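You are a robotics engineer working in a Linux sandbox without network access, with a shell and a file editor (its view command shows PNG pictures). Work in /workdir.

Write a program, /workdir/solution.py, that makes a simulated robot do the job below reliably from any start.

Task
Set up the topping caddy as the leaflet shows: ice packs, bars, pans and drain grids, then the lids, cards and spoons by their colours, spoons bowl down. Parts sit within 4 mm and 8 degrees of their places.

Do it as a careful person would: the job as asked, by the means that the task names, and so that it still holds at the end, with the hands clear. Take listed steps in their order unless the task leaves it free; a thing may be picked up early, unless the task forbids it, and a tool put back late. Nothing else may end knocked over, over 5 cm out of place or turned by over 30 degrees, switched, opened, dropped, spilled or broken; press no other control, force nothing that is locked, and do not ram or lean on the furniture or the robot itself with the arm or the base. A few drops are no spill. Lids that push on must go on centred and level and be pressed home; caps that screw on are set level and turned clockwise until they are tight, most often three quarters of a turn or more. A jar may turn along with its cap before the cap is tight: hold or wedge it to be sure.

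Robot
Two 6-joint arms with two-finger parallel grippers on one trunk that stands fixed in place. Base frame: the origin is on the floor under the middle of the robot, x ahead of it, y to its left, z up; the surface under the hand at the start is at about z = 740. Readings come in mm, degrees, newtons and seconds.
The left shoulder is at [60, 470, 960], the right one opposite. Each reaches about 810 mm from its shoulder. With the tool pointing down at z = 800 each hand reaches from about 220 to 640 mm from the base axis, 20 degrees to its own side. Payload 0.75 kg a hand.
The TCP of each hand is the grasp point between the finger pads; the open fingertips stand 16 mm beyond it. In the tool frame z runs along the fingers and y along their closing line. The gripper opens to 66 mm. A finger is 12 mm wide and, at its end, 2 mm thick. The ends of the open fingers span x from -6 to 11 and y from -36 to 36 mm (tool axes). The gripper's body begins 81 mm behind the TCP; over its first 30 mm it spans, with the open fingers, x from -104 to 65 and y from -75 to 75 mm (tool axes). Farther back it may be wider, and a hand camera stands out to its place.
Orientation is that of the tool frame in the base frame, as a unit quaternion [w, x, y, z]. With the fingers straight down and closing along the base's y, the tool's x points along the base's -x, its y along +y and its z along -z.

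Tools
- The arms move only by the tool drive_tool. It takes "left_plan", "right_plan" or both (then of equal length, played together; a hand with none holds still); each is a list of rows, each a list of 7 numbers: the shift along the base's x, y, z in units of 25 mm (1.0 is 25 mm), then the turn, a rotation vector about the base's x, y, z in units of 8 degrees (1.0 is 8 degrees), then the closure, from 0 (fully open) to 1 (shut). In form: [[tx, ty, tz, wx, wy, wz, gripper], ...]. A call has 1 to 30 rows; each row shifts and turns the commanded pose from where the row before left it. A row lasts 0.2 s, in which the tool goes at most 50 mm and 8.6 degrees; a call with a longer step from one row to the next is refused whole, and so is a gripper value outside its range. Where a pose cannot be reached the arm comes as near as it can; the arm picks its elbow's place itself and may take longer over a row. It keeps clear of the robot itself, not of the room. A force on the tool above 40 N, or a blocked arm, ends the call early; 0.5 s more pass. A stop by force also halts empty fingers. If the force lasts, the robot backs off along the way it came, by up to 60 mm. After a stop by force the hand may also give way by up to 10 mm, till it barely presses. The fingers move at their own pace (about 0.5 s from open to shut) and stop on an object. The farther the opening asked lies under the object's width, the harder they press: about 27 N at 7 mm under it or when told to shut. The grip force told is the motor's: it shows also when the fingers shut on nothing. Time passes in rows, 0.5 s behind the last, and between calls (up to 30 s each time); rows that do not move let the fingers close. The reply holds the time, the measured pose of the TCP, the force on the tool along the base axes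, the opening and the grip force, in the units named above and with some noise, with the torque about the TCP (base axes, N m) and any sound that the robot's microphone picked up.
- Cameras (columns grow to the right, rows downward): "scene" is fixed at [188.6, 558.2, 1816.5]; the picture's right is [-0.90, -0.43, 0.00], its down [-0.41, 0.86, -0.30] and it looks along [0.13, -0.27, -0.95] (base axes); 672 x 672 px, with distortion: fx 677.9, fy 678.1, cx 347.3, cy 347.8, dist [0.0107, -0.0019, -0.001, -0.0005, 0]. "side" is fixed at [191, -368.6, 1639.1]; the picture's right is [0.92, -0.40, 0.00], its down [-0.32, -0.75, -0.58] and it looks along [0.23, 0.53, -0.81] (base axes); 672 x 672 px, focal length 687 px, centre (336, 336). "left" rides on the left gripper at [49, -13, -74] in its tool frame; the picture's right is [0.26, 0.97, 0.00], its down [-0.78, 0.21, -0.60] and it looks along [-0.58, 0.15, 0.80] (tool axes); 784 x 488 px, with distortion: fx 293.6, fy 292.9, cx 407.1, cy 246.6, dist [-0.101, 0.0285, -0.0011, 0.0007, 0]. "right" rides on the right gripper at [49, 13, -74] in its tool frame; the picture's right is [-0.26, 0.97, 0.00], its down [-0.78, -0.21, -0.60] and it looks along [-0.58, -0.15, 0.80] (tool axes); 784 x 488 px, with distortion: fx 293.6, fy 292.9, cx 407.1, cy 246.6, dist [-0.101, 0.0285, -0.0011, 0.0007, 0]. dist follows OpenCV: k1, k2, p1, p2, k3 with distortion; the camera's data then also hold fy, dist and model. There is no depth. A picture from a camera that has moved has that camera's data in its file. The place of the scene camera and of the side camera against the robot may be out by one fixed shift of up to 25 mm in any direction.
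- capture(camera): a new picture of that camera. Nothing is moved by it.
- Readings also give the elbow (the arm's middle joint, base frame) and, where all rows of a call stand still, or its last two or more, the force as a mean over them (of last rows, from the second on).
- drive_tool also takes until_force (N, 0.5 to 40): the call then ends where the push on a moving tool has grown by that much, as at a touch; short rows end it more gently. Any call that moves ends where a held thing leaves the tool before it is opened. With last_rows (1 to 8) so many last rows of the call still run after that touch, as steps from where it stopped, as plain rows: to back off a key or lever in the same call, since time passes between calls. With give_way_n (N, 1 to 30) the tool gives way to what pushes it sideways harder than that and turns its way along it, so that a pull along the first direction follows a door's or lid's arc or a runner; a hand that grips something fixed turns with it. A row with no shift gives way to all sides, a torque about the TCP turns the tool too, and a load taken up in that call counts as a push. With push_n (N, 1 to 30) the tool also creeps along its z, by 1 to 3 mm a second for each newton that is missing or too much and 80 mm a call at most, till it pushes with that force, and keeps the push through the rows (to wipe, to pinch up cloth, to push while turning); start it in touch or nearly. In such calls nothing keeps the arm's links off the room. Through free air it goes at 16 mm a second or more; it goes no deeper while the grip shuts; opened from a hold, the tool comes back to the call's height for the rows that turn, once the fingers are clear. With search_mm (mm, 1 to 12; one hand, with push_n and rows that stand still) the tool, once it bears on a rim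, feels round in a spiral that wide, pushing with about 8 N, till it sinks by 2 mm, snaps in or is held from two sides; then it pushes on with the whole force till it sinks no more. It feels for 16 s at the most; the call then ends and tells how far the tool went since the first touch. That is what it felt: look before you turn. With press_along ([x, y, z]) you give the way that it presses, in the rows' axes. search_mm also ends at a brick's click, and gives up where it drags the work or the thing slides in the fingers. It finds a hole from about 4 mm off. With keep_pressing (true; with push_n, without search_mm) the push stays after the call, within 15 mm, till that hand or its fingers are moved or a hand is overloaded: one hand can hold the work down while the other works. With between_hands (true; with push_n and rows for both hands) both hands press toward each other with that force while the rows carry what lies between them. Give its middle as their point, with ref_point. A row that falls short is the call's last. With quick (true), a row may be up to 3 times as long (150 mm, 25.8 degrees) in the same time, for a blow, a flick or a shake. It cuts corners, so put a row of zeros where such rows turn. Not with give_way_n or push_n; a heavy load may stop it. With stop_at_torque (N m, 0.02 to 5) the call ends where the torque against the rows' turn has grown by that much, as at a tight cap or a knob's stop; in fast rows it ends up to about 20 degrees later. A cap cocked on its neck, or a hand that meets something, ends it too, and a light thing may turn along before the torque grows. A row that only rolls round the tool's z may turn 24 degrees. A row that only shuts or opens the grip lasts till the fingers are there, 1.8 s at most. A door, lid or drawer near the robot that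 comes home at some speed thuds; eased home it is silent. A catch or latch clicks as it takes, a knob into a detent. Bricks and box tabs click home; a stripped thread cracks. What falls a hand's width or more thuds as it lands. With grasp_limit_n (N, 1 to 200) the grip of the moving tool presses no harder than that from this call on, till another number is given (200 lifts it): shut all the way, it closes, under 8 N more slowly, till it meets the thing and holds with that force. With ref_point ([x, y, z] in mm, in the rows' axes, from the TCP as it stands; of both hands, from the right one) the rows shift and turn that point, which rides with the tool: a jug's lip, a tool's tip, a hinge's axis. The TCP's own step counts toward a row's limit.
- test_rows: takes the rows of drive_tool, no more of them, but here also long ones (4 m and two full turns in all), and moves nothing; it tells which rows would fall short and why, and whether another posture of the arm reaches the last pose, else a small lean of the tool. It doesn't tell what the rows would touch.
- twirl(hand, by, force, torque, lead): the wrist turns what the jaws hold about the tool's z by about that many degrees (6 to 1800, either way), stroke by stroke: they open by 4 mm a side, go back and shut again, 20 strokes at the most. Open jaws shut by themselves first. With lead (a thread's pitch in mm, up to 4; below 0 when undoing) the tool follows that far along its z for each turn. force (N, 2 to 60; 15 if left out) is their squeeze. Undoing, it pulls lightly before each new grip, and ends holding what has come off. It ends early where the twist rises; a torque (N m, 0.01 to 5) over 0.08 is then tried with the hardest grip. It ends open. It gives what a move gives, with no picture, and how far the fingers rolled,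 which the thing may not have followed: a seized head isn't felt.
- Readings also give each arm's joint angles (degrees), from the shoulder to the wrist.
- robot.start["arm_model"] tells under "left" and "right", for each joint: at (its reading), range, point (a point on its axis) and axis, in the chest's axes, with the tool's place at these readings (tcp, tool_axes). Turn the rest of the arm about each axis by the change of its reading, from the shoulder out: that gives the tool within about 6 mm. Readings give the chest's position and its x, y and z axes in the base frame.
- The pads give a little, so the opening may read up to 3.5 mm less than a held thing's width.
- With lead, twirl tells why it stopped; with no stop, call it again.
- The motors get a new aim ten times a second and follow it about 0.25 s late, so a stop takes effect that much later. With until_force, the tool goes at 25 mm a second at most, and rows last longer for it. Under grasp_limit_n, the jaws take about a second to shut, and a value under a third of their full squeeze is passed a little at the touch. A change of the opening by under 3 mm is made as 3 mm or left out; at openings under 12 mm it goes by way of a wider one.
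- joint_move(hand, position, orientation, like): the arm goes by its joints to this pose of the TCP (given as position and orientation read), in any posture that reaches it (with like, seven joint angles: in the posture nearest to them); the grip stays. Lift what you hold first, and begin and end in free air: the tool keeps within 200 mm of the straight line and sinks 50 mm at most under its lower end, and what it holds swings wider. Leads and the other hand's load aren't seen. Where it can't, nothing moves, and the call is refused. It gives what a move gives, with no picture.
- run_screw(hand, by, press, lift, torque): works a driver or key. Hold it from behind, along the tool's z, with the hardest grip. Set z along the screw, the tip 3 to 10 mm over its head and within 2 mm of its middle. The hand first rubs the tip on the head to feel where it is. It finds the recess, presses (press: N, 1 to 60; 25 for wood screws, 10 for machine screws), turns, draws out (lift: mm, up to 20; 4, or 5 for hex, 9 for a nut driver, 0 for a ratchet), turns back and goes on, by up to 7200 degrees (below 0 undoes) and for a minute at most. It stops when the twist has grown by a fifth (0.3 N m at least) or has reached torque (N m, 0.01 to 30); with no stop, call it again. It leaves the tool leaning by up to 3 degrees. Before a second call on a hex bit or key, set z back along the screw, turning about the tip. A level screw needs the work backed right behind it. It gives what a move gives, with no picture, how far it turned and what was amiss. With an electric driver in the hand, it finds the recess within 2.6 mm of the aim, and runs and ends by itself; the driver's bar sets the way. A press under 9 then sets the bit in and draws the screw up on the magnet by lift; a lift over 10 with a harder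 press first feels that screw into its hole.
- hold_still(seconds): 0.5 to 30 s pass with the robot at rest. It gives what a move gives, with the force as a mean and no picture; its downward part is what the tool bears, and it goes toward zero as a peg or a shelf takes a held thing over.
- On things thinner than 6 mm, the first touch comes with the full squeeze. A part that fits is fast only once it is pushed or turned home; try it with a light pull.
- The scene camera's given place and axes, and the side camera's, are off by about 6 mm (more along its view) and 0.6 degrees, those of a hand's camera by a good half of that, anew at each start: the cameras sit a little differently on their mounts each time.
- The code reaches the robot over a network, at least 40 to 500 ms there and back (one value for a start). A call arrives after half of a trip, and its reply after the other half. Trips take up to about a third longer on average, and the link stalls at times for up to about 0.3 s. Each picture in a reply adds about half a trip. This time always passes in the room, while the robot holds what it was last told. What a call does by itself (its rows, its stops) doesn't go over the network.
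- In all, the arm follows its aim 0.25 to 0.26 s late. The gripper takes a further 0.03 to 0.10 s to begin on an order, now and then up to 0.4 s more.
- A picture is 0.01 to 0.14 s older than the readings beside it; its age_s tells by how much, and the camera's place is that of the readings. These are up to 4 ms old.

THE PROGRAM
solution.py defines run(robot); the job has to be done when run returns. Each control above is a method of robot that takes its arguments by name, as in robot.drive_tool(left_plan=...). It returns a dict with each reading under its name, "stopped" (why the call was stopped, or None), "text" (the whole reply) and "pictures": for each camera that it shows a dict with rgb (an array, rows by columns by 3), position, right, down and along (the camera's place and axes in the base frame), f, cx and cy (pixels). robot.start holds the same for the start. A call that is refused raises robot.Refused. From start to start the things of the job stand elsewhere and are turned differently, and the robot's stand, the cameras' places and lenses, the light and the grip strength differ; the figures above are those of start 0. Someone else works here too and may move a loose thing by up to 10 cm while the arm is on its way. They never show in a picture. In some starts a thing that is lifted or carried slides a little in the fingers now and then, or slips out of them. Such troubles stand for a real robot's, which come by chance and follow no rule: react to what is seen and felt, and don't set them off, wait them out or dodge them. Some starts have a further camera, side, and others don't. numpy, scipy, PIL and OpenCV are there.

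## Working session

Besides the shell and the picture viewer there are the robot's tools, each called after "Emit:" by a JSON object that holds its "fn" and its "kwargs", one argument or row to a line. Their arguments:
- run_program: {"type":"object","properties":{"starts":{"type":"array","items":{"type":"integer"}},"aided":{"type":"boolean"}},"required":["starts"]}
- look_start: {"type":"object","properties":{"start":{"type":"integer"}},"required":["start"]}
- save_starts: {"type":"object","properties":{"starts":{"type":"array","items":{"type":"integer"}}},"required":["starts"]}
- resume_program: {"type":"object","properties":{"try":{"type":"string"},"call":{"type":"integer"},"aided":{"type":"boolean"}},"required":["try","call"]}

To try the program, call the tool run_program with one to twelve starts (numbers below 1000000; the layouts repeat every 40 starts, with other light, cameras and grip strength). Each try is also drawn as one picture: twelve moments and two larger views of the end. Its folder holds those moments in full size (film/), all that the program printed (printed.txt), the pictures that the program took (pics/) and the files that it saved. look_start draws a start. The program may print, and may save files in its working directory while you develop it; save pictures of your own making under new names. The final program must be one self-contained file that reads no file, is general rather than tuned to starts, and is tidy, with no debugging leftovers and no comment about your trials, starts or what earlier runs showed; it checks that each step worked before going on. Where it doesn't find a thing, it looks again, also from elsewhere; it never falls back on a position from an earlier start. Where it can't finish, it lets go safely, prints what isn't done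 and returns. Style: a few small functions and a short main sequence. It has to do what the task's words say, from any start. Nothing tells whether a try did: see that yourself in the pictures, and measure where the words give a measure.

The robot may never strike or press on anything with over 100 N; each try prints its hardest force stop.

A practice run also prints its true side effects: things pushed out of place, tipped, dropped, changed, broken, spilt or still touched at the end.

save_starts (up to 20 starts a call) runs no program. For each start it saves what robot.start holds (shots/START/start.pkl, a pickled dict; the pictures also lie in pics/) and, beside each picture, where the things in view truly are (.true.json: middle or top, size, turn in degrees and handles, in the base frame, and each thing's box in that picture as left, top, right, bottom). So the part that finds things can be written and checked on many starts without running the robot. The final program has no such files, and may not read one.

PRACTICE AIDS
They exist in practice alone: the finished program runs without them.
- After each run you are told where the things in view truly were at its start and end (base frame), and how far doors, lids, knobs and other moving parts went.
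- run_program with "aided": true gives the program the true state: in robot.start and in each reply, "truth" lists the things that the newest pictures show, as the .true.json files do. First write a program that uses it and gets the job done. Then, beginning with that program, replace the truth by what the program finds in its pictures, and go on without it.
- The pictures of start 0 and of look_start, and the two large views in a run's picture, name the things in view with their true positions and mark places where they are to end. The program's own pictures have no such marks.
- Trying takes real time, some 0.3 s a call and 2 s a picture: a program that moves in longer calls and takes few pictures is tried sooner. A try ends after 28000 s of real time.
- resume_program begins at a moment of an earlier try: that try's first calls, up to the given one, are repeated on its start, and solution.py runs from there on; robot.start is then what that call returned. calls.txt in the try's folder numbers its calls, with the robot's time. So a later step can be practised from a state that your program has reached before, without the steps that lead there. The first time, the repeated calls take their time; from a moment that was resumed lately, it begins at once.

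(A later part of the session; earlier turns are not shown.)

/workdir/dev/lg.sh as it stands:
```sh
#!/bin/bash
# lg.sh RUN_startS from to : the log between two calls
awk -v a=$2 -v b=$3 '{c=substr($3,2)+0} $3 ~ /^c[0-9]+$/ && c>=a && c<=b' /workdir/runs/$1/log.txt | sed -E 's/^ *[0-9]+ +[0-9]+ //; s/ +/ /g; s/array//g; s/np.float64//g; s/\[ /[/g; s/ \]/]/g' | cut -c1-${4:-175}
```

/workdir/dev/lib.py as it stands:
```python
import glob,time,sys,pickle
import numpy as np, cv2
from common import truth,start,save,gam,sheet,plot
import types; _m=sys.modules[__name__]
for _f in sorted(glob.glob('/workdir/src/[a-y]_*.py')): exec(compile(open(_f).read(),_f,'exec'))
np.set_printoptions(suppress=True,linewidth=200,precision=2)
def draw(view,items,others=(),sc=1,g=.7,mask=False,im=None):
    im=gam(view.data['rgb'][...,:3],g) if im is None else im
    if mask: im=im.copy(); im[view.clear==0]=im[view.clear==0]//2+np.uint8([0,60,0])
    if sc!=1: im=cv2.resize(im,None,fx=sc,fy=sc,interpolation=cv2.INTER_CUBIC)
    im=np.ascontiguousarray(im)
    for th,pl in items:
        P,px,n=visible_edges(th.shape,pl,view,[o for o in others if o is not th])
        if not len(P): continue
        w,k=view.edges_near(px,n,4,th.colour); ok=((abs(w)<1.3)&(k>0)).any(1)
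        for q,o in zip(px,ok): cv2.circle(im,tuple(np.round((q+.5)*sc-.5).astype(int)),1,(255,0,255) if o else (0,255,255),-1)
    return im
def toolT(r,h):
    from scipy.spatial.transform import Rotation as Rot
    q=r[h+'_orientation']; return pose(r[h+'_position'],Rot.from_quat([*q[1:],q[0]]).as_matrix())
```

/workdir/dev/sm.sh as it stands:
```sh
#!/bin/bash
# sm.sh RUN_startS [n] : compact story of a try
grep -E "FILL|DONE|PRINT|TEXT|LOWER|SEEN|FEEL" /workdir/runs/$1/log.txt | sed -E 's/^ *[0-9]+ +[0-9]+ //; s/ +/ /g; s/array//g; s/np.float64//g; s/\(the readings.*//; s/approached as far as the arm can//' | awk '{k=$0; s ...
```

```bash
cd /workdir; dev/sm.sh 024_start8 | cut -c1-150 | head -90
```

```text
c51 FILL blue ice pack -50
c70 -> ('LOWER', 'blue ice pack', np.True_, (1.6), 'true', None)
c83 PRINT the fingers met something at the blue ice pack
c101 -> ('LOWER', 'blue ice pack', False, (60.9), 'true', (([ 0.2, -1.3, 79. ]), 'yaw', 0.0, 'tilt', 0))
c102 PRINT the blue ice pack did not go in
c114 -> ('LOWER', 'blue ice pack', np.True_, (2.3), 'true', (([0.3, 1.7, 1. ]), 'yaw', 0.0, 'tilt', 1))
c120 SEEN blue ice pack [ 0.2 2.4 1. -0.2 2.1 0.2] true (([0.3, 1.7, 0. ]), 'yaw', 0.0, 'tilt', 0)
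c120 DONE blue ice pack [ 0.2 2.4 1. -0.2 2.1 0.2] true (([0.3, 1.7, 0. ]), 'yaw', 0.0, 'tilt', 0)
c120 FILL blue ice pack 50
c140 -> ('LOWER', 'blue ice pack', np.True_, (2.6), 'true', None)
c167 -> ('LOWER', 'blue ice pack', np.True_, (1.8), 'true', (([0.3, 0.2, 0. ]), 'yaw', 0.0, 'tilt', 0))
c173 SEEN blue ice pack [-2.4 1.6 0.5 0.4 1.6 -0.1] true (([-2.7, 1.4, 0. ]), 'yaw', 0.0, 'tilt', 0)
c173 DONE blue ice pack [-2.4 1.6 0.5 0.4 1.6 -0.1] true (([-2.7, 1.4, 0. ]), 'yaw', 0.0, 'tilt', 0)
c173 FILL bar -38
c192 -> ('LOWER', 'bar', np.True_, (-0.3), 'true', None)
c214 -> ('LOWER', 'bar', np.True_, (0.8), 'true', (([ 2.2, 0.3, 34. ]), 'yaw', 0.0, 'tilt', 1))
c220 SEEN bar [-0.8 0.1 -0.1 0.2 2.1 -0.4] true (([-0.8, 0.4, 0. ]), 'yaw', 0.0, 'tilt', 0)
c220 DONE bar [-0.8 0.1 -0.1 0.2 2.1 -0.4] true (([-0.8, 0.4, 0. ]), 'yaw', 0.0, 'tilt', 0)
c220 FILL bar 38
c241 -> ('LOWER', 'bar', np.True_, (-0.5), 'true', (([-76.8, 0.4, 0. ]), 'yaw', 0.0, 'tilt', 0))
c263 -> ('LOWER', 'bar', np.True_, (0.9), 'true', (([-0.7, -0.3, 32. ]), 'yaw', 0.0, 'tilt', 1))
c269 SEEN bar [-0.1 0.5 -0.1 0.1 0.1 -0.3] true (([0.3, 0.7, 0. ]), 'yaw', 0.0, 'tilt', 0)
c269 DONE bar [-0.1 0.5 -0.1 0.1 0.1 -0.3] true (([0.3, 0.7, 0. ]), 'yaw', 0.0, 'tilt', 0)
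c269 FILL pan -76.0
c291 -> ('LOWER', 'pan', np.True_, (-1.2), 'true', (([ 0.1, -3.3, 57. ]), 'yaw', 0.0, 'tilt', 2))
c297 SEEN pan [-0.7 -0.6 0.4 0.1 -0. 0.2] true (([-1.8, -1.3, 0. ]), 'yaw', 0.0, 'tilt', 0)
c297 DONE pan [-0.7 -0.6 0.4 0.1 -0. 0.2] true (([-1.8, -1.3, 0. ]), 'yaw', 0.0, 'tilt', 0)
c297 FILL pan 0.0
c319 -> ('LOWER', 'pan', np.True_, (-0.3), 'true', (([ 1.1, -3. , 56. ]), 'yaw', 0.0, 'tilt', 1))
c325 SEEN pan [-0.1 0.2 0. -0. -0. -0. ] true (([-0.8, 0. , 0. ]), 'yaw', 0.0, 'tilt', 0)
c325 DONE pan [-0.1 0.2 0. -0. -0. -0. ] true (([-0.8, 0. , 0. ]), 'yaw', 0.0, 'tilt', 0)
c325 FILL pan 76.0
c344 -> ('LOWER', 'pan', False, (38.7), 'true', (([-0.8, -1.6, 62. ]), 'yaw', 0.0, 'tilt', 1))
c345 PRINT the pan did not go in
c353 -> ('LOWER', 'pan', False, (20.9), 'true', (([-0.7, -0.6, 59. ]), 'yaw', 0.0, 'tilt', 0))
c354 PRINT the pan did not go in
c360 -> ('LOWER', 'pan', False, (37.5), 'true', (([-1.7, -0.6, 54. ]), 'yaw', 0.0, 'tilt', 0))
c361 PRINT the pan did not go in
c370 -> ('LOWER', 'pan', np.True_, (0.4), 'true', (([ 0.2, -2.7, 59. ]), 'yaw', 0.0, 'tilt', 1))
c376 SEEN pan [-0.3 -1.1 -0.1 0.1 -0.1 0.5] true (([-0.8, -1.6, 0. ]), 'yaw', 0.0, 'tilt', 0)
c376 DONE pan [-0.3 -1.1 -0.1 0.1 -0.1 0.5] true (([-0.8, -1.6, 0. ]), 'yaw', 0.0, 'tilt', 0)
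c376 FILL drain grid -76.0
c395 -> ('LOWER', 'drain grid', np.True_, (2.2), 'true', None)
c423 -> ('LOWER', 'drain grid', False, (8.6), 'true', (([-1.8, -0.3, 58.5]), 'yaw', 0.0, 'tilt', 0))
c424 PRINT the drain grid did not go in
c435 -> ('LOWER', 'drain grid', np.True_, (1.4), 'true', (([ 0.1, -2.3, 81.5]), 'yaw', -1.0, 'tilt', 0))
c441 SEEN drain grid [ 0.5 1.1 1.1 0.2 0. -0. ] true (([0.2, 0.6, 0.5]), 'yaw', 0.0, 'tilt', 0)
c441 DONE drain grid [ 0.5 1.1 1.1 0.2 0. -0. ] true (([0.2, 0.6, 0.5]), 'yaw', 0.0, 'tilt', 0)
c441 FILL drain grid 0.0
c460 -> ('LOWER', 'drain grid', np.True_, (0.9), 'true', (([-75.8, 0.6, 0.5]), 'yaw', 0.0, 'tilt', 0))
c488 -> ('LOWER', 'drain grid', np.True_, (4.3), 'true', (([-1.7, 1.1, 57.5]), 'yaw', 0.0, 'tilt', 0))
c494 SEEN drain grid [ 0.7 0.3 1.1 0.1 -0.3 0.2] true (([ 0.2, -0. , 0.5]), 'yaw', 0.0, 'tilt', 0)
c494 DONE drain grid [ 0.7 0.3 1.1 0.1 -0.3 0.2] true (([ 0.2, -0. , 0.5]), 'yaw', 0.0, 'tilt', 0)
c494 FILL drain grid 76.0
c513 -> ('LOWER', 'drain grid', np.True_, (1.1), 'true', (([-75.8, -0. , 0.5]), 'yaw', 0.0, 'tilt', 0))
c541 -> ('LOWER', 'drain grid', np.True_, (1.0), 'true', (([-75.8, -0. , 0.5]), 'yaw', 0.0, 'tilt', 0))
c547 SEEN drain grid [ 0.2 -1.3 0.4 -0. -0.2 0.3] true (([-75.8, -0. , 0.5]), 'yaw', 0.0, 'tilt', 0)
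c547 DONE drain grid [ 0.2 -1.3 0.4 -0. -0.2 0.3] true (([-75.8, -0. , 0.5]), 'yaw', 0.0, 'tilt', 0)
c547 FILL yellow lid -76.0
c566 -> ('LOWER', 'yellow lid', np.True_, (1.2), 'true', (([-1.8, -1.3, 1.5]), 'yaw', 0.0, 'tilt', 0))
c572 SEEN yellow lid [-1.6 -1. -0.2 -0.2 -0.3 -0.1] true (([-1.8, -1.3, 0.5]), 'yaw', 0.0, 'tilt', 0)
c572 DONE yellow lid [-1.6 -1. -0.2 -0.2 -0.3 -0.1] true (([-1.8, -1.3, 0.5]), 'yaw', 0.0, 'tilt', 0)
c572 FILL green lid 0.0
c584 TEXT stopped in row 5 (left hand): the held thing left the tool; the commanded pose is now the measured one
c584 PRINT the green lid slipped out of the left hand
c616 -> ('LOWER', 'green lid', np.True_, (0.3), 'true', (([-2.8, -1.9, 0.5]), 'yaw', 0.0, 'tilt', 0))
c622 SEEN green lid [-3. -1.2 0.6 0. 0.2 -0.5] true (([-2.8, -1.9, 0.5]), 'yaw', 0.0, 'tilt', 0)
c622 DONE green lid [-3. -1.2 0.6 0. 0.2 -0.5] true (([-2.8, -1.9, 0.5]), 'yaw', 0.0, 'tilt', 0)
c622 FILL red lid 76.0
c639 -> ('LOWER', 'red lid', False, (9.3), 'true', (([-78.8, -1.9, 0.5]), 'yaw', 0.0, 'tilt', 0))
c640 PRINT the red lid did not go in
c647 -> ('LOWER', 'red lid', False, (6.2), 'true', (([-78.8, -1.9, 0.5]), 'yaw', 0.0, 'tilt', 0))
c648 PRINT the red lid did not go in
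c656 -> ('LOWER', 'red lid', np.True_, (1.1), 'true', (([-78.8, -1.9, 0.5]), 'yaw', 0.0, 'tilt', 0))
c662 SEEN red lid [-1.3 3.2 -0.2 -0.3 0.2 0.1] true (([-78.8, -1.9, 0.5]), 'yaw', 0.0, 'tilt', 0)
c681 -> ('LOWER', 'red lid', np.True_, (1.4), 'true', (([-78.8, -1.9, 0.5]), 'yaw', 0.0, 'tilt', 0))
c687 SEEN red lid [ 0.4 1. -0.2 -0.1 0.4 0.5] true (([-78.8, -1.9, 0.5]), 'yaw', 0.0, 'tilt', 0)
c687 DONE red lid [ 0.4 1. -0.2 -0.1 0.4 0.5] true (([-78.8, -1.9, 0.5]), 'yaw', 0.0, 'tilt', 0)
c687 FILL yellow card -76.0
c707 -> ('LOWER', 'yellow card', np.True_, (0.4), 'true', (([-0.2, -0.3, 1. ]), 'yaw', 1.0, 'tilt', 2))
c713 SEEN yellow card [-0.8 0. 1. -1. -0.1 0.2] true (([-1.2, -0.3, 0. ]), 'yaw', 1.0, 'tilt', 0)
c713 DONE yellow card [-0.8 0. 1. -1. -0.1 0.2] true (([-1.2, -0.3, 0. ]), 'yaw', 1.0, 'tilt', 0)
c713 FILL green card 0.0
c735 -> ('LOWER', 'green card', False, (12.1), 'true', (([ 0.9, 0. , 36. ]), 'yaw', 1.0, 'tilt', 0))
c736 PRINT the green card did not go in
c743 -> ('LOWER', 'green card', False, (10.4), 'true', (([-1.1, 0.1, 37. ]), 'yaw', 0.0, 'tilt', 2))
c744 PRINT the green card did not go in
c753 -> ('LOWER', 'green card', np.True_, (-0.5), 'true', (([-1.1, 0.1, 0. ]), 'yaw', 0.0, 'tilt', 0))
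c759 SEEN green card [-0.3 0.1 0.8 -1.3 -0.2 -0.2] true (([-1.1, 0.1, 0. ]), 'yaw', 0.0, 'tilt', 0)
c759 DONE green card [-0.3 0.1 0.8 -1.3 -0.2 -0.2] true (([-1.1, 0.1, 0. ]), 'yaw', 0.0, 'tilt', 0)
```

```bash
cd /workdir; dev/sm.sh 024_start8 | cut -c1-130 | tail -n +91 | head -30; echo; dev/sm.sh 024_start19 | grep -v -E "SEEN|FILL|True_" | cut -c1-140 | head -60
```

```text
c759 FILL red card 76.0
c767 PRINT the red card is not where it was
c816 PRINT the red card is not to be found
c1502 PRINT calls 1502 real 2200 s, in robot 1706 s, cpu 235 s alarm True

c70 -> ('LOWER', 'blue ice pack', np.False_, (3.7), 'true', None)
c104 DONE blue ice pack [ 0.3 -1.4 0.8 -0.4 -1.1 0.9] true (([ 0.5, -0.2, 0. ]), 'yaw', 1.0, 'tilt', 0)
c138 PRINT the fingers met something at the blue ice pack
c196 DONE blue ice pack [-0.8 -2. 1.1 0.2 -2. 0.4] true (([-1.5, -1.5, 0. ]), 'yaw', 0.0, 'tilt', 0)
c277 DONE bar [ 0.2 0.5 0.2 0.1 -0.3 -0.2] true (([-0.2, 1.1, 0. ]), 'yaw', 0.0, 'tilt', 0)
c329 DONE bar [ 0.2 -0.6 -0.2 -0.1 -3. -0.2] true (([-0.4, 0.2, 0. ]), 'yaw', 0.0, 'tilt', 0)
c355 DONE pan [ 0.5 -0.8 0.2 0. -0.5 0.2] true (([ 0.2, -0. , 0. ]), 'yaw', 0.0, 'tilt', 0)
c386 DONE pan [ 0.8 -1.4 -0.1 -0.2 -0. 0.1] true (([ 0.9, -1.1, 0. ]), 'yaw', 0.0, 'tilt', 0)
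c418 DONE pan [ 1.2 -0.6 0.5 -0.2 0.1 0.1] true (([ 0.9, -1. , 0. ]), 'yaw', 0.0, 'tilt', 0)
c445 DONE drain grid [-0. -1.7 1. -0.1 -0.7 0.7] true (([-0. , -1. , 0.5]), 'yaw', 1.0, 'tilt', 0)
c494 DONE drain grid [-0.2 -2.5 0.9 -0.1 -0.1 0.6] true (([-0.2, -1.9, 0.5]), 'yaw', 1.0, 'tilt', 0)
c545 DONE drain grid [ 2. -0.8 1.7 0.1 0.8 0.3] true (([-76.2, -1.9, 0.5]), 'yaw', 1.0, 'tilt', 0)
c570 DONE yellow lid [-0.3 -1.9 -0.1 0.4 -1. 0.4] true (([-0. , -1. , 0.5]), 'yaw', 1.0, 'tilt', 0)
c595 DONE green lid [ 1.2 -2.8 0.3 0.8 0.2 0.2] true (([ 0.8, -2.1, 0.5]), 'yaw', 0.0, 'tilt', 0)
c620 DONE red lid [ 2. -1. 1.3 0.6 -0.8 -0.3] true (([-75.2, -2.1, 0.5]), 'yaw', 0.0, 'tilt', 0)
c620 PRINT there is no way to bring the yellow card to its place as things stand
c650 -> ('LOWER', 'yellow card', False, (6.3), 'true', None)
c661 PRINT the yellow card is not where it was
c697 PRINT there is no way to bring the yellow card to its place as things stand
c703 TEXT left hand out of reach, : row 6 (row 6: joint 2 at its end (1 is at the shoulder); short by 5.0 mm and 0.0 degrees)
c709 PRINT the yellow card is not where it was
c733 PRINT there is no way to bring the yellow card to its place as things stand
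c745 PRINT the yellow card is not where it was
c769 PRINT there is no way to bring the yellow card to its place as things stand
c781 PRINT the yellow card is not where it was
c805 PRINT there is no way to bring the yellow card to its place as things stand
c811 TEXT left hand out of reach, : row 2 (row 2: joint 2 at its end (1 is at the shoulder); short by 3.0 mm and 0.0 degrees)
c811 PRINT the left arm did not get through: out of reach
c811 PRINT there is no way to bring the yellow card to its place as things stand
c817 TEXT left hand out of reach, : row 3 (row 3: joint 2 at its end (1 is at the shoulder); short by 4.0 mm and 0.0 degrees)
c817 PRINT the left arm did not get through: out of reach
c817 PRINT there is no way to bring the yellow card to its place as things stand
c823 TEXT left hand out of reach, : row 2 (row 2: joint 2 at its end (1 is at the shoulder); short by 5.0 mm and 0.0 degrees)
c823 PRINT the left arm did not get through: out of reach
c823 PRINT there is no way to bring the yellow card to its place as things stand
c829 TEXT left hand out of reach, : row 3 (row 3: joint 2 at its end (1 is at the shoulder); short by 5.0 mm and 0.0 degrees)
c829 PRINT the left arm did not get through: out of reach
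c829 PRINT there is no way to bring the yellow card to its place as things stand
c835 TEXT left hand out of reach, : row 3 (row 3: joint 2 at its end (1 is at the shoulder); short by 3.0 mm and 0.0 degrees)
c835 PRINT the left arm did not get through: out of reach
c835 PRINT there is no way to bring the yellow card to its place as things stand
c841 TEXT left hand out of reach, : row 3 (row 3: joint 2 at its end (1 is at the shoulder); short by 6.0 mm and 0.0 degrees)
c841 PRINT the left arm did not get through: out of reach
c841 PRINT there is no way to bring the yellow card to its place as things stand
c847 TEXT left hand out of reach, : row 2 (row 2: joint 2 at its end (1 is at the shoulder); short by 4.0 mm and 0.0 degrees)
c847 PRINT the left arm did not get through: out of reach
c847 PRINT there is no way to bring the yellow card to its place as things stand
c853 TEXT left hand out of reach, : row 2 (row 2: joint 2 at its end (1 is at the shoulder); short by 3.0 mm and 0.0 degrees)
c853 PRINT the left arm did not get through: out of reach
c853 PRINT there is no way to bring the yellow card to its place as things stand
c859 TEXT left hand out of reach, : row 3 (row 3: joint 2 at its end (1 is at the shoulder); short by 5.0 mm and 0.0 degrees)
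c859 PRINT the left arm did not get through: out of reach
c859 PRINT GIVE UP the yellow card is not in its place
c869 PRINT the fingers met something at the green card
c897 DONE green card [-0.4 0. 0.4 -1. -0.3 0.3] true (([-0.5, -0.2, 0. ]), 'yaw', 0.0, 'tilt', 0)
c924 DONE red card [ 1.9 -0.7 1.8 -0.9 -0.1 0.4] true (([-76.5, -0.2, 0. ]), 'yaw', 0.0, 'tilt', 0)
c959 -> ('LOWER', 'yellow spoon', False, (42.5), 'true', (([ 1.3, 2.1, 74.5]), 'yaw', 0.0, 'tilt', 4))
c960 PRINT the yellow spoon did not go in
c1072 -> ('LOWER', 'yellow spoon', False, (53.7), 'true', (([ 2. , -0. , 82.5]), 'yaw', 1.0, 'tilt', 1))
c1073 PRINT the yellow spoon did not go in
```

```bash
cd /workdir; dev/sm.sh 024_start9 | grep -v -E "FILL|True_" | cut -c1-140 | head -50
```

```text
c103 SEEN blue ice pack [ 1.8 -0.4 1.4 0.1 -1. 0.4] true (([ 2.1, -0.4, 0. ]), 'yaw', 0.0, 'tilt', 0)
c103 DONE blue ice pack [ 1.8 -0.4 1.4 0.1 -1. 0.4] true (([ 2.1, -0.4, 0. ]), 'yaw', 0.0, 'tilt', 0)
c157 SEEN blue ice pack [ 2.4 0.3 1.1 -0.1 1.6 0.1] true (([ 2.5, -0.4, 0. ]), 'yaw', 0.0, 'tilt', 0)
c157 DONE blue ice pack [ 2.4 0.3 1.1 -0.1 1.6 0.1] true (([ 2.5, -0.4, 0. ]), 'yaw', 0.0, 'tilt', 0)
c184 SEEN bar [ 0.3 2.5 6.2 5.6 -3.3 -0.6] true (([0.1, 2.1, 6. ]), 'yaw', -1.0, 'tilt', 6)
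c203 -> ('LOWER', 'bar', np.False_, (4.1), 'true', (([ 0.8, 0.9, 34. ]), 'yaw', 0.0, 'tilt', 1))
c204 PRINT the bar did not go in
c219 SEEN bar [ 0.5 1.2 0.8 0.3 -3.3 -0.2] true (([ 0.5, -0.1, 0. ]), 'yaw', 0.0, 'tilt', 0)
c219 DONE bar [ 0.5 1.2 0.8 0.3 -3.3 -0.2] true (([ 0.5, -0.1, 0. ]), 'yaw', 0.0, 'tilt', 0)
c256 PRINT the bar is not where it was
c290 PRINT there is no way to bring the bar to its place as things stand
c291 PRINT the left arm is held up
c291 PRINT there is no way to bring the bar to its place as things stand
c297 PRINT the left arm did not get through: stopped in row 2 (left hand): the force on the tool passed its limit at 44 N 
c297 PRINT there is no way to bring the bar to its place as things stand
c298 PRINT the left arm is held up
c298 PRINT there is no way to bring the bar to its place as things stand
c304 PRINT the left arm did not get through: stopped in row 6 (left hand): the force on the tool passed its limit at 40 N 
c304 PRINT there is no way to bring the bar to its place as things stand
c305 PRINT the left arm did not get through: stopped in row 6 (left hand): the force on the tool passed its limit at 40 N 
c305 PRINT there is no way to bring the bar to its place as things stand
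c322 PRINT the bar is not where it was
c345 PRINT the left arm did not get through: stopped in row 6 (left hand): the force on the tool passed its limit at 51 N 
c353 PRINT the bar is not where it was
c393 PRINT GIVE UP the bar is not in its place
c408 PRINT the caddy has been moved
c411 TEXT stopped in row 7 (left hand): the held thing left the tool; the commanded pose is now the measured one
c411 PRINT the pan slipped out of the left hand
c461 PRINT the pan is not to be found
c693 PRINT the pan is not where it was
c742 PRINT the pan is not to be found
c1192 PRINT GIVE UP the pan is not in its place
c1223 PRINT the pan is not where it was
c1272 PRINT the pan is not to be found
c1339 PRINT calls 1339 real 2201 s, in robot 1627 s, cpu 426 s alarm True
```

```bash
cd /workdir; dev/lg.sh 024_start9 219 312 150 | grep -v -E "go_on" | head -110
```

```text
c219 fit#241 caddy pic [219] sup 0.85 n 310 [0.1 -0.5 -0.5 0.1 -0.5 0.2]
c219 fit#242 bar pic [217, 219] sup 0.92 n 258 [0.5 1.2 0.8 0.3 -3.3 -0.2]
c219 fit#243 bar pic [217, 219] sup 0.92 n 260 [0.6 1.2 0.9 0.4 -4.5 -0.2]
c219 SEEN bar [0.5 1.2 0.8 0.3 -3.3 -0.2] true (([0.5, -0.1, 0.]), 'yaw', 0.0, 'tilt', 0)
c219 DONE bar [0.5 1.2 0.8 0.3 -3.3 -0.2] true (([0.5, -0.1, 0.]), 'yaw', 0.0, 'tilt', 0)
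c219 FILL bar 38
c219 plan 
c219 -> ('PLAN', 'put down', 'right', (5.1), ([386.2, -67.9, 753. , 0. , 0. , 0.]), 'hold', ([-0. , 13.5, 18.9, -122. , -122. , -10.7]))
c220 L follow [335.7 518.6 980.] d 417 miss [0.4 -0.3 0.5] [0.3 -0.2 0.1] q [9 -13 119 4 74 -1] gap 65.6 F [4 1 0]
c220 pick 
c221 R follow [375.5 -281.7 818.1] d 290 miss [-1.5 -0.8 0.1] [-0.5 0.5 0.1] q [49 37 96 -34 82 45] gap 65.6 F [-2 -1 2]
c223 R follow [383.4 -361.7 820.6] d 79 miss [1.4 -0.9 -0.7] [0. 0.2 -0.2] q [15 17 117 8 50 -16] gap 65.6 F [0 0 1]
c224 fit#244 bar pic [222, 224] sup 0.68 n 313 [0.1 0.6 0.2 0.3 -0.2 0.2]
c224 fit#245 bar pic [222, 224] sup 0.68 n 313 [0.1 0.6 0.2 0.3 -0.3 0.2]
c225 R follow [392.6 -370.5 846.] d 28 miss [1.1 0.2 1.] [-0.1 -0.3 -0.1] q [9 14 117 18 53 -21] gap 65.6 F [4 0 -2]
c226 fit#246 bar pic [222, 224, 226] sup 0.69 n 481 [-0.1 0.6 0.2 0.4 0.6 0.1]
c226 fit#247 bar pic [222, 224, 226] sup 0.68 n 482 [-0.1 0.6 0.2 0.4 0.8 0.1]
c227 R follow [392.6 -370.5 846.] d 1 miss [-0.5 -0.7 -0.3] [-0.2 0.1 -0.] q [9 14 117 18 53 -22] gap 65.6 F [2 -1 2]
c228 fit#248 bar pic [222, 224, 226, 228] sup 0.68 n 649 [-0.1 0.6 0.2 0.3 0.7 0.1]
c228 fit#249 bar pic [222, 224, 226, 228] sup 0.67 n 648 [-0.1 0.6 0.2 0.4 0.9 0.1]
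c228 fit#250 bar pic [224] sup 0.75 n 162 [0.1 -0.1 -0. 0. -0. 0.1]
c229 R follow [383.4 -361.7 820.6] d 28 miss [-0.3 -0.3 0.4] [-0. -0.1 -0.2] q [16 16 118 8 49 -16] gap 65.6 F [1 1 2]
c229 close_on 
c230 R settle [381.2 -359.5 787.7] d 33 miss [-0.1 -0.2 -0.4] [-0. 0.1 0.] q [16 21 119 8 44 -16] gap 22.4 F [1 0 1]
c234 R grip 0 gap 10.8 force 33.4 moved [0.3 0.2 0.3 -0. -0. 0.1]
c235 R creep [377.5 -356.2 795.6] d 30 miss [0.2 -0.1 0.3] [-0.2 -0. -0.1] q [17 20 119 7 45 -14] gap 10.8 F [0 0 -3]
c236 fit#251 bar pic [236] sup 0.80 n 126 [-0. -0.4 -0.4 0.2 -2.1 -0.4]
c236 fit#252 bar pic [236] sup 0.79 n 127 [-0.1 -0.3 -1.2 0.4 -1.5 -0.3]
c236 plan 
c236 -> ('PLAN', 'put down', 'right', (4.7), ([386.2, -67.9, 753. , 0. , 0. , 0.]), 'hold', ([0.3, 12.5, 17.9, -121.3, -120.6, -13.1]))
c236 put_down 
c237 R follow [386.5 -55.4 797.9] d 301 miss [-0.3 -0.3 -0.6] [-0.2 0.2 -0.] q [50 40 81 10 49 135] gap 10.8 F [0 0 1]
c238 fit#253 bar pic [238] sup 0.81 n 127 [-0.2 -0.3 -0.2 1.1 -2.2 0.1]
c238 fit#254 bar pic [238] sup 0.83 n 131 [-0.2 -0. 0.3 1.9 -0.2 0.7]
c238 lower 
c239 R settle [389.5 -56.2 788.8] d 9 miss [-1.2 -0. -0.1] [-0.1 -0.2 0.3] q [50 41 82 9 47 135] gap 10.8 F [1 2 1]
c243 -> ('LOWER', 'bar', np.True_, (0.8), 'true', (([-75.5, -0.1, 0.]), 'yaw', 0.0, 'tilt', 0))
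c243 let_go 
c244 R grip 23 gap 22.8 force 0.0 moved [0.3 -0.3 -0. 0.2 0.3 0.]
c245 R creep [386.8 -59.8 790.9] d 20 miss [0.5 0.9 0.5] [0.2 0.3 0.1] q [50 40 83 9 47 135] gap 22.8 F [3 5 -3]
c246 R follow [386.2 -67. 825.1] d 35 miss [0.8 -1.4 -0.5] [-0.1 0.1 -0.3] q [49 35 84 8 51 136] gap 65.6 F [4 5 -3]
c246 plan 
c246 -> ('PLAN', 'seat', 'left', (0.4), ([518.6, 112.9, 797.8, 0.1, -0.4, 14.5]), 'hold', ([-0. , 17.3, 19.8, 122. , 122. , -10.7]))
c247 R follow [335.7 -518.6 980.] d 479 miss [0.6 1.3 2.] [-0.3 0.2 -0.2] q [-9 -12 118 -1 73 3] gap 65.6 F [4 -1 0]
c247 pick 
c249 L follow [324. -32.7 808.1] d 577 miss [-1.8 -0.8 -1.9] [0.1 0. -0.1] q [-76 42 98 104 40 -62] gap 65.6 F [0 3 2]
c251 L follow [387.1 -41. 827.1] d 68 miss [1.1 -0. 0.9] [-0.1 -0.3 -0.2] q [-56 56 45 -2 72 36] gap 65.6 F [0 -1 2]
c252 fit#255 bar pic [250, 252] sup 0.64 n 306 [1.6 1.3 -2.9 -0.1 -2. -0.4]
c252 fit#256 bar pic [250, 252] sup 0.68 n 298 [2.7 0.8 -3.6 0.1 -2.8 0.2]
c253 L follow [383.2 -55. 845.5] d 24 miss [0.7 0.7 0.4] [-0.2 -0.2 0.1] q [-59 56 41 4 74 40] gap 65.6 F [-4 8 0]
c254 fit#257 bar pic [250, 252, 254] sup 0.44 n 551 [1.9 1.2 1.8 0.8 -1. -0.1]
c254 fit#258 bar pic [250, 252, 254] sup 0.64 n 434 [2.2 0.8 -3.4 -0.1 -3.2 -0.5]
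c255 L follow [383.2 -55. 845.5] d 2 miss [1.1 0.3 0.6] [-0.2 -0.2 0.] q [-59 56 41 4 74 40] gap 65.6 F [-2 5 1]
c256 fit#259 bar pic [250, 252, 254, 256] sup 0.50 n 668 [2. 0.6 -0.2 1.4 -3.4 -0.4]
c256 fit#260 bar pic [250, 252, 254, 256] sup 0.64 n 576 [2.5 -0.4 -3.4 -0.2 -4.4 -0.6]
c256 PRINT the bar is not where it was
c256 seek 
c257 L follow [335.7 518.6 980.] d 590 miss [-0.7 -0.5 0.5] [0.2 -0.1 -0.2] q [9 -13 120 4 74 -1] gap 65.6 F [4 0 1]
c258 R follow [282.6 -155.8 884.6] d 378 miss [1.1 1.7 -1.2] [0. -0.1 0.1] q [48 16 106 16 62 2] gap 65.6 F [-3 -2 0]
c260 R follow [398.4 -171.1 880.7] d 116 miss [-0.8 -0.2 1.2] [-0.2 -0.1 -0.1] q [36 26 88 15 68 -35] gap 65.6 F [-3 -2 0]
c262 R follow [467.9 -172.9 879.3] d 70 miss [0.1 -0.1 -0.2] [-0.1 -0.2 -0.1] q [30 30 84 18 59 4] gap 65.6 F [-2 0 1]
c264 R follow [427.5 -18.3 874.6] d 160 miss [-1.7 0.7 0.7] [0.2 0.2 -0.] q [57 47 54 -17 71 -5] gap 65.6 F [-4 -7 0]
c266 R follow [320.7 -13. 871.7] d 106 miss [0.5 0.2 -0.5] [-0.1 0.1 0.2] q [67 35 76 -19 62 41] gap 65.6 F [3 7 -1]
c268 R follow [228.2 -13.6 880.8] d 94 miss [0.1 -0.1 -0.9] [-0. 0.2 -0.2] q [77 33 77 -16 72 -3] gap 65.6 F [2 5 -1]
c269 plan 
c269 -> ('PLAN', 'put down', 'right', (10.6), ([446.2, 52.1, 810.8, 0. , 0. , 165.]), 'hold', ([-0. , 53.3, 19.8, 122. , 122. , -10.7]))
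c269 pick 
c270 R follow [542.3 -62.5 803.7] d 326 miss [-0. -2.3 0.1] [-0.2 0. -0.2] q [26 60 61 72 57 -80] gap 65.6 F [-4 -3 1]
c272 R follow [484.5 -6.3 827.2] d 86 miss [-2.8 0.7 -2.1] [-0.1 0.2 0.3] q [48 57 42 3 66 34] gap 65.6 F [0 0 1]
c273 fit#297 bar pic [271, 273] sup 0.65 n 308 [-4.2 4.1 0.8 -0.7 0.2 -1.4]
c273 fit#298 bar pic [271, 273] sup 0.64 n 352 [-5.7 4.7 2.7 -0.3 5.2 -0.1]
c274 R follow [536.5 -42.2 829.6] d 66 miss [2.6 -2.5 -0.5] [-0.4 -0.1 -0.4] q [32 55 56 45 53 -14] gap 65.6 F [-1 0 2]
c275 fit#299 bar pic [271, 273, 275] sup 0.65 n 113 [1.5 4.8 -0.2 0.1 0.8 -0.2]
c275 fit#300 bar pic [271, 273, 275] sup 0.52 n 494 [-5.7 -0.7 3. -0.1 5.3 -0.1]
c276 R follow [536.5 -42.2 829.6] d 4 miss [1. 0.1 2.] [-0.2 0. 0.] q [32 55 55 45 54 -14] gap 65.6 F [0 1 2]
c277 fit#301 bar pic [271, 273, 275, 277] sup 0.47 n 161 [1.6 -0. -0.3 -0.2 0. -0.3]
c277 fit#302 bar pic [271, 273, 275, 277] sup 0.58 n 416 [2.6 -4.4 0.8 -0.3 2.9 -0.5]
c277 PRINT the bar is not where it was
c277 seek 
c278 R follow [335.7 -518.6 980.] d 539 miss [0.5 2.4 0.2] [-0.1 -0.1 0.] q [-9 -13 119 0 73 2] gap 65.6 F [4 -1 0]
c279 L follow [379.8 -24.9 871.5] d 556 miss [-1.4 0.9 -2.1] [-0.2 -0.1 0.1] q [-64 48 53 21 73 6] gap 65.6 F [-3 7 1]
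c281 L follow [470.5 -22.5 859.7] d 92 miss [0.5 -1.5 0.1] [0.3 -0.1 -0.3] q [-57 56 41 24 68 -35] gap 65.6 F [-4 6 0]
c283 L follow [583.3 19.8 852.9] d 120 miss [1.3 1.3 -0.3] [0.3 -0.1 0.] q [-42 61 35 4 56 20] gap 65.6 F [-6 6 1]
c285 L follow [606.6 139.1 862.6] d 120 miss [-0.7 -0.1 -1.3] [0.3 -0.3 -0.1] q [-27 54 45 -15 65 -7] gap 65.6 F [9 -5 -2]
c287 L follow [537.5 137.2 868.6] d 69 miss [-0.5 0.5 1.1] [0.1 -0.4 -0.] q [-30 47 56 -13 72 34] gap 65.6 F [7 -5 -1]
c289 L follow [421.9 129.8 871.6] d 116 miss [-0.3 -0.5 -0.3] [0.2 -0.1 0.2] q [-38 29 87 -15 59 -2] gap 65.6 F [5 -4 -1]
c290 plan 
c290 -> ('PLAN', 'seat', None, inf, None, 'hold', None)
c290 PRINT there is no way to bring the bar to its place as things stand
c290 nudge 
c291 L follow [464.9 109.6 811.6] d 77 miss [-16.1 -12.4 -1.2] [0.1 2.3 0.3] q [-33 46 74 -33 64 66] gap 14.4 F [-9 1 11]
c291 PRINT the left arm is held up
c291 plan 
c291 -> ('PLAN', 'seat', None, inf, None, 'hold', None)
c291 PRINT there is no way to bring the bar to its place as things stand
c291 nudge 
c292 L follow [464.9 109.6 811.6] d 20 miss [-1.3 4.5 1.] [0.6 0.3 -0.4] q [-31 45 74 -31 64 69] gap 12.0 F [-10 7 8]
c293 L settle [464.6 106.1 798.8] d 16 miss [3.9 2. 11.] [-0.8 -0.5 0.3] q [-31 46 73 -33 63 69] gap 12.0 F [-11 10 20]
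c297 PRINT the left arm did not get through: stopped in row 2 (left hand): the force on the tool passed its limit at 44 N (the readings are from after
c297 plan 
c297 -> ('PLAN', 'seat', None, inf, None, 'hold', None)
c297 PRINT there is no way to bring the bar to its place as things stand
c297 nudge 
c298 L follow [464.9 109.6 811.6] d 23 miss [-10.2 3.5 -20.3] [1.5 1.3 -1.6] q [-32 47 74 -31 63 70] gap 7.2 F [0 1 0]
c298 PRINT the left arm is held up
c298 plan 
c298 -> ('PLAN', 'seat', None, inf, None, 'hold', None)
c298 PRINT there is no way to bring the bar to its place as things stand
c298 nudge 
c299 L follow [464.9 109.6 811.6] d 23 miss [-5.6 0.2 -12.2] [1.1 0.9 -0.2] q [-32 47 74 -31 63 68] gap 6.8 F [-1 -2 -5]
```

```bash
cd /workdir/dev; cat ov.py; timeout 60 python ov.py 024_start9 255 256
```

```text
"""ov.py RUN fit#... : overlays of logged fits"""
from lib import *
import json
SH={s.name:s for s in(CADDY,TRAY,RAILS,ICE,BAR,PAN,GRID,LID,CARD,SPOON,HOLDER)}
def load_run(run):
    d=glob.glob(f'/workdir/runs/{run}*')[0]; F,TR=pickle.load(open(d+'/fits.pkl','rb')); return d,F,TR
def view_of(d,data,place):
    data=dict(data); data['rgb']=cv2.imread(sorted([f for f in glob.glob(d+'/pics/*.png') if '/000_' not in f],key=lambda f:int(f.split('/')[-1].split('_')[0]))[data['n']-1])[...,::-1]
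    return View(data,place,[carry(invert(data['mount']),f) for p in FINGER_PIECES for f in both_fingers(p,data['gap'])])
def rec(d,f):
    return Thing(SH[f['shape']],f['colour']),[view_of(d,*v) for v in f['views']],[Thing(SH[n],c,p) for n,c,p in f['others']]
if __name__=='__main__':
    d,F,TR=load_run(sys.argv[1]); ims=[]
    for a in sys.argv[2:]:
        grp=[F[int(i)] for i in a.split('+')]; im=None
        for f in grp:
            th,vs,ot=rec(d,f); im=draw(vs[0],[(th,f['place'])],ot,im=im)
            tr=TR.get(f['views'][0][0]['call']) or []
            print(a,th,'sup %.2f'%f['support'],to_twist(f['place']@pose(th.shape.bounds.mean(0))),[(t['centre'],t['yaw'],t['tilt']) for t in tr if f['shape'].split()[-1] in t['name']])
        cv2.putText(im,a,(4,18),0,.6,(255,255,0),2); ims.append(im)
    save('a',sheet(ims,min(2,len(ims))) if len(ims)<5 else sheet(ims,3,.7))
255 bar sup 0.64 [388.57 -67.09 756.41  -0.48  -1.97  -0.52] [([441.0, 99.0, 804.0], -165.0, 0), ([385.0, -64.0, 759.0], 0.0, 1)]
256 bar sup 0.68 [389.73 -67.6  755.76  -0.32  -2.76   0.01] [([441.0, 99.0, 804.0], -165.0, 0), ([385.0, -64.0, 759.0], 0.0, 1)]
```

View /workdir/v/a.png

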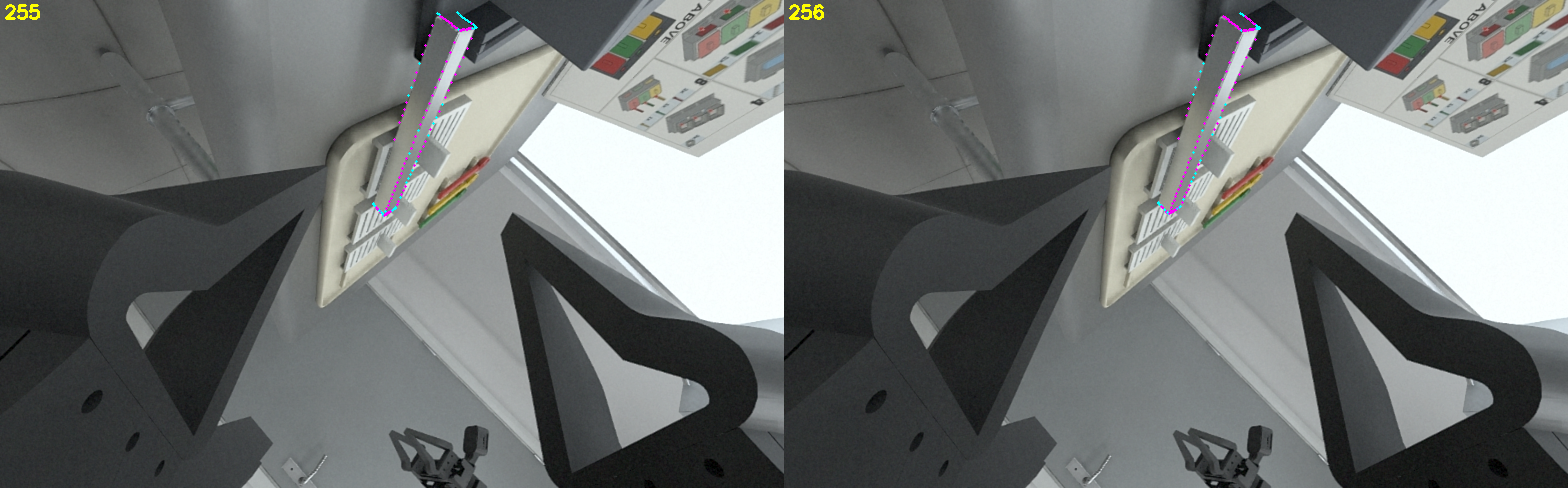

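```bash
cd /workdir; dev/lg.sh 024_start8 759 768 150 | head -30; grep -E "card|holder" runs/024_start8/log.txt | grep -v fit# | head -4; echo; dev/lg.sh 024_start19 620 662 170 | head -80
```

```text
c759 fit#535 caddy pic [759] sup 0.80 n 252 [-0.4 1. -0.4 -0. 0. 0.3]
c759 fit#536 green card pic [757, 759] sup 0.96 n 113 [0.3 -0.1 0.8 1.3 0.2 -0.2]
c759 fit#537 green card pic [757, 759] sup 0.95 n 113 [0.4 -1.4 0.6 -2.7 0. -0.1]
c759 SEEN green card [-0.3 0.1 0.8 -1.3 -0.2 -0.2] true (([-1.1, 0.1, 0.]), 'yaw', 0.0, 'tilt', 0)
c759 DONE green card [-0.3 0.1 0.8 -1.3 -0.2 -0.2] true (([-1.1, 0.1, 0.]), 'yaw', 0.0, 'tilt', 0)
c759 FILL red card 76.0
c759 plan 
c759 -> ('PLAN', 'seat', 'left', (4.3), ([430.4, 21.8, 751.6, 0. , -0. , 92.5]), 'hold', ([-1.6, -0. , 41.2, 179.8, 0. , -7.9]))
c759 pick 
c760 L follow [640.4 361.3 813.9] d 401 miss [0.3 1. -1.2] [-0.4 0.2 0.1] q [-27 55 67 65 63 7] gap 65.8 F [-5 2 2]
c762 L follow [676.8 419.7 838.5] d 72 miss [-1.2 1.2 -0.7] [-0.1 0.2 0.1] q [-4 57 41 -3 72 90] gap 65.8 F [0 0 1]
c763 fit#538 red card pic [761, 763] sup 0.00 n 104 [0. 0. 0. 0. 0. 0.]
c763 fit#539 red card pic [761, 763] sup 0.22 n 102 [0.6 4.7 -2.1 -5.7 0.5 -0.3]
c764 L follow [671.8 441.6 846.6] d 23 miss [1.8 0.1 -0.4] [0.1 -0.4 0.1] q [1 57 40 -14 75 92] gap 65.8 F [0 -1 1]
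c765 fit#540 red card pic [761, 763, 765] sup 0.00 n 150 [-0.2 0.3 0. 0. 0. 0.2]
c765 fit#541 red card pic [761, 763, 765] sup 0.24 n 152 [-0.1 2.4 -12.6 -5.1 4.5 -1.1]
c766 L follow [618.3 384.2 807.3] d 88 miss [-1.6 -0.2 -1.] [-0. 0.3 -0.] q [-23 42 98 102 40 -40] gap 65.8 F [-4 2 2]
c767 fit#542 red card pic [761, 763, 765, 767] sup 0.00 n 214 [-0.2 0.3 0. 0. 0. 0.2]
c767 fit#543 red card pic [761, 763, 765, 767] sup 0.27 n 165 [-5.1 4.2 -11.4 0.8 10.1 -2.8]
c767 PRINT the red card is not where it was
c767 seek 
c768 L follow [546. 323.8 875.7] d 116 miss [0.7 -0.6 -0.9] [0. -0.1 0.1] q [-24 38 70 18 76 7] gap 65.8 F [-4 2 0]
      yellow card [688.8 328.1 743.1   0.6   0.3  90.5]
      green card [687.9 503.9 743.2   0.2   1.5  89.2]
      red card [687.6 415.9 743.6   1.1   1.6  89.3]
      card holder [688.8 328.1 744.    0.    0.   90.5]

c620 fit#437 caddy pic [620] sup 0.83 n 129 [-0.2 -0.6 -0.2 -0.1 0.5 0.2]
c620 fit#438 red lid pic [618, 620] sup 0.99 n 231 [-0.9 -1.1 1.3 0.6 -0.8 -0.4]
c620 fit#439 red lid pic [618, 620] sup 0.99 n 232 [-1. -1.1 1.4 0.6 -1. -0.4]
c620 SEEN red lid [2. -1. 1.3 0.6 -0.8 -0.3] true (([-75.2, -2.1, 0.5]), 'yaw', 0.0, 'tilt', 0)
c620 DONE red lid [2. -1. 1.3 0.6 -0.8 -0.3] true (([-75.2, -2.1, 0.5]), 'yaw', 0.0, 'tilt', 0)
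c620 FILL yellow card -76.0
c620 plan 
c620 -> ('PLAN', 'seat', None, inf, None, 'hold', None)
c620 PRINT there is no way to bring the yellow card to its place as things stand
c620 draw_caddy_near 
c621 L follow [456.8 231.8 869.9] d 80 miss [-0.8 1.5 0.5] [-0.1 -0. 0.2] q [-32 27 89 3 63 -42] gap 65.6 F [0 0 2]
c622 fit#440 caddy pic [622] sup 0.88 n 343 [0.4 0.1 -0.3 -0.4 0.1 -0.3]
c622 close_on 
c623 L settle [455.7 228.8 836.4] d 34 miss [-0.3 0.1 0.5] [0.2 0.1 0.3] q [-33 30 90 4 58 -43] gap 45.6 F [0 0 2]
c624 L go_on 6 miss [0.3 -1.2 0.1] [0.1 0. 0.3] q [-32.9 30.9 90.2 3.5 57.5 -42.5] F [0 -1 2]
c625 L go_on 4 miss [0.2 0.6 0.2] [0.2 0. 0.3] q [-32.6 31.1 90.7 3.7 56.9 -42.3] F [0 -1 3]
c626 L go_on 12 miss [0.7 0.5 -0.2] [0.2 0. 0.3] q [-32.6 32.4 91. 3.7 55.2 -42.3] F [1 0 2]
c627 L grip 0 gap 34.9 force 20.9 moved [-0.2 0.3 0.3 0. -0.1 0.1]
c628 L go_on 42 miss [3. 0.8 0.9] [0.1 -0.4 0.9] q [-33.6 26.2 102.2 4.3 49.9 -44.4] F [10 -6 -4]
c629 L grip 46 gap 45.8 force 0.0 moved [2.3 -1.1 -3.6 0.1 -0.1 0.5]
c630 L creep [420.6 247.3 835.3] d 17 miss [1.2 -0.8 1.3] [-0. -0.4 0.1] q [-34 24 101 4 53 -45] gap 45.8 F [1 -1 -3]
c631 L follow [420. 247.1 870.3] d 34 miss [1.5 -0.7 2.4] [0.1 -0.3 0.1] q [-34 20 99 4 59 -45] gap 65.9 F [2 -2 -3]
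c631 seek_caddy 
c632 L follow [425.2 220.2 995.7] d 126 miss [-1.6 -1.1 1.6] [0. -0.1 0.1] q [-36 10 90 4 69 -4] gap 65.9 F [1 0 -2]
c633 spot_caddy 
c633 -> 0.50
c633 plan 
c633 -> ('PLAN', 'seat', 'left', (7.8), ([615.9, 131.2, 752. , 0. , 0. , 100.1]), 'hold', ([21.2, 0. , 39.4, 0. , -160. , 0.]))
c633 pick 
c634 L follow [629.4 425.5 815.1] d 344 miss [1.8 2.8 -2.3] [0.2 0.1 0.] q [7 42 97 -94 38 -3] gap 65.9 F [-2 -1 2]
c636 L follow [675.6 420. 834.9] d 49 miss [-3.1 -1.9 -2.5] [0.1 0.4 0.2] q [0 55 47 -18 67 -82] gap 65.9 F [-6 0 1]
c637 fit#447 yellow card pic [635, 637] sup 0.94 n 108 [0. 0.7 -1.1 -0.1 0.7 -0.1]
c637 fit#448 yellow card pic [635, 637] sup 0.95 n 107 [0. 0.7 -1.2 -0.2 0.9 -0.2]
c637 fit#449 yellow card pic [637] sup 0.94 n 50 [0. 0.1 -0. -0. -0. -0.1]
c637 close_on 
c638 L settle [681.7 409.6 801.6] d 33 miss [0.7 0.4 0.9] [0.1 0.1 0.1] q [-1 60 43 -19 66 -82] gap 14.0 F [-6 1 1]
c639 L go_on 5 miss [1.4 -0.4 3.] [0.2 -0.3 0.1] q [-0.9 60.8 42.6 -18.8 64.9 -81.9] F [-2 0 2]
c640 L go_on 4 miss [0.1 0.2 0.7] [0.2 -0.1 0.2] q [-1. 61.2 42.8 -18.8 64.4 -81.9] F [-3 0 2]
c641 L go_on 12 miss [-1.5 1. -1.6] [0.2 0.2 0.2] q [-1.3 63.1 41.7 -18.8 63.9 -82.] F [-8 1 1]
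c642 L grip 0 gap 2.2 force 21.0 moved [-0. -0.5 0. 0.2 0. -0.5]
c643 L creep [684.8 403. 811.3] d 30 miss [0.3 -0.2 0.4] [0.1 0. -0.1] q [-1 61 40 -18 67 -84] gap 2.0 F [3 0 -4]
c644 fit#450 yellow card pic [644] sup 0.96 n 73 [-1.5 -0.3 0.1 -0.1 -3.5 -0.2]
c644 fit#451 yellow card pic [644] sup 0.96 n 72 [-1.4 -0.2 1.6 -0.2 -6.2 0.1]
c644 plan 
c644 -> ('PLAN', 'seat', None, inf, None, 'hold', None)
c644 PRINT there is no way to bring the yellow card to its place as things stand
c644 set_down 
c644 put_down 
c645 L follow [652.9 400. 811.4] d 33 miss [-1.9 0. 0.8] [0.4 0.1 0.] q [-2 51 59 -19 59 -81] gap 2.0 F [-1 0 1]
c646 fit#452 yellow card pic [646] sup 0.96 n 73 [-1.6 -0.4 0.1 0.1 -3.6 -0.2]
c646 fit#453 yellow card pic [646] sup 0.95 n 73 [0. -0. 0.7 -0.1 -2.8 0.2]
c646 lower 
c647 L settle [653.7 396.5 802.1] d 11 miss [2.2 -0.1 0.2] [0.4 0.1 0.] q [-2 53 57 -19 59 -81] gap 2.0 F [-1 0 1]
c648 L go_on 6 miss [-2. 0.1 -4.1] [0.3 0.5 0.1] q [-1.9 53.3 58.9 -19.7 57.5 -80.2] F [1 0 0]
c649 L go_on 5 miss [-0.4 0.7 1.] [0.2 0.1 0.1] q [-1.6 53.2 59. -20. 57.1 -79.7] F [0 0 1]
c650 L go_on 6 miss [1. 0.7 4.8] [0.1 -0.3 0.1] q [-1.6 53.5 59. -20.3 56.7 -79.3] F [0 0 5]
c650 -> ('LOWER', 'yellow card', False, (6.3), 'true', None)
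c650 let_go 
c651 L grip 14 gap 14.0 force 0.0 moved [-2.4 2.5 3.7 -0.5 -0.3 -0.1]
c652 L creep [649.8 407.4 809.1] d 24 miss [0.8 -1.3 -1.1] [0.2 0.4 -0.1] q [-1 51 59 -20 59 -80] gap 14.0 F [8 0 -3]
c653 L follow [642.8 419.3 841.3] d 37 miss [1.2 0.9 -1.4] [0.2 0.4 -0.2] q [0 47 61 -19 62 -79] gap 65.6 F [8 -1 -2]
c653 plan 
c653 -> ('PLAN', 'seat', 'left', (4.6), ([615.9, 131.2, 752. , 0. , 0. , 100.1]), 'hold', ([21.2, 0. , 39.4, 0. , -160. , 0.]))
c653 pick 
c654 L follow [603.3 441. 808.1] d 56 miss [-0.1 2.1 0.5] [0.2 0.3 0.] q [14 46 97 -91 56 35] gap 65.6 F [-2 0 2]
c656 L follow [642.7 416. 843.2] d 58 miss [0.2 -0.9 -2.1] [-0.1 0.5 0.2] q [-1 46 62 -16 60 -83] gap 65.6 F [0 0 2]
c657 fit#454 yellow card pic [655, 657] sup 0.17 n 155 [0. -2.3 -0. -0.5 0. -1.2]
c657 fit#455 yellow card pic [655, 657] sup 0.33 n 166 [-3. 3.8 2.2 -19. 0.5 -1.4]
c658 L follow [647.9 401.3 858.1] d 22 miss [2. 1. 2.3] [0.3 -0.1 0.2] q [-3 50 50 -13 71 -90] gap 65.6 F [-8 0 0]
c659 fit#456 yellow card pic [655, 657, 659] sup 0.22 n 218 [-0.5 -2.5 -0.9 -0.4 0.1 -1.2]
c659 fit#457 yellow card pic [655, 657, 659] sup 0.34 n 147 [-3. 6. -12.5 -12.9 0.5 -1.6]
c660 L follow [603.3 441. 808.1] d 81 miss [-0.4 0.3 -1.7] [0.2 0.6 -0.] q [14 46 97 -91 56 35] gap 65.6 F [-2 0 2]
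c661 fit#458 yellow card pic [655, 657, 659, 661] sup 0.16 n 298 [-0.6 -2.5 -0.9 -0.4 0.1 -1.2]
c661 fit#459 yellow card pic [655, 657, 659, 661] sup 0.26 n 204 [-3. 6.2 -12.3 -21.7 0.3 -2.5]
c661 PRINT the yellow card is not where it was
c661 seek 
c662 L follow [524.2 328.6 882.2] d 156 miss [0.4 -0.5 0.6] [-0.1 0. -0.] q [-18 30 80 3 68 19] gap 65.6 F [-1 0 1]
```

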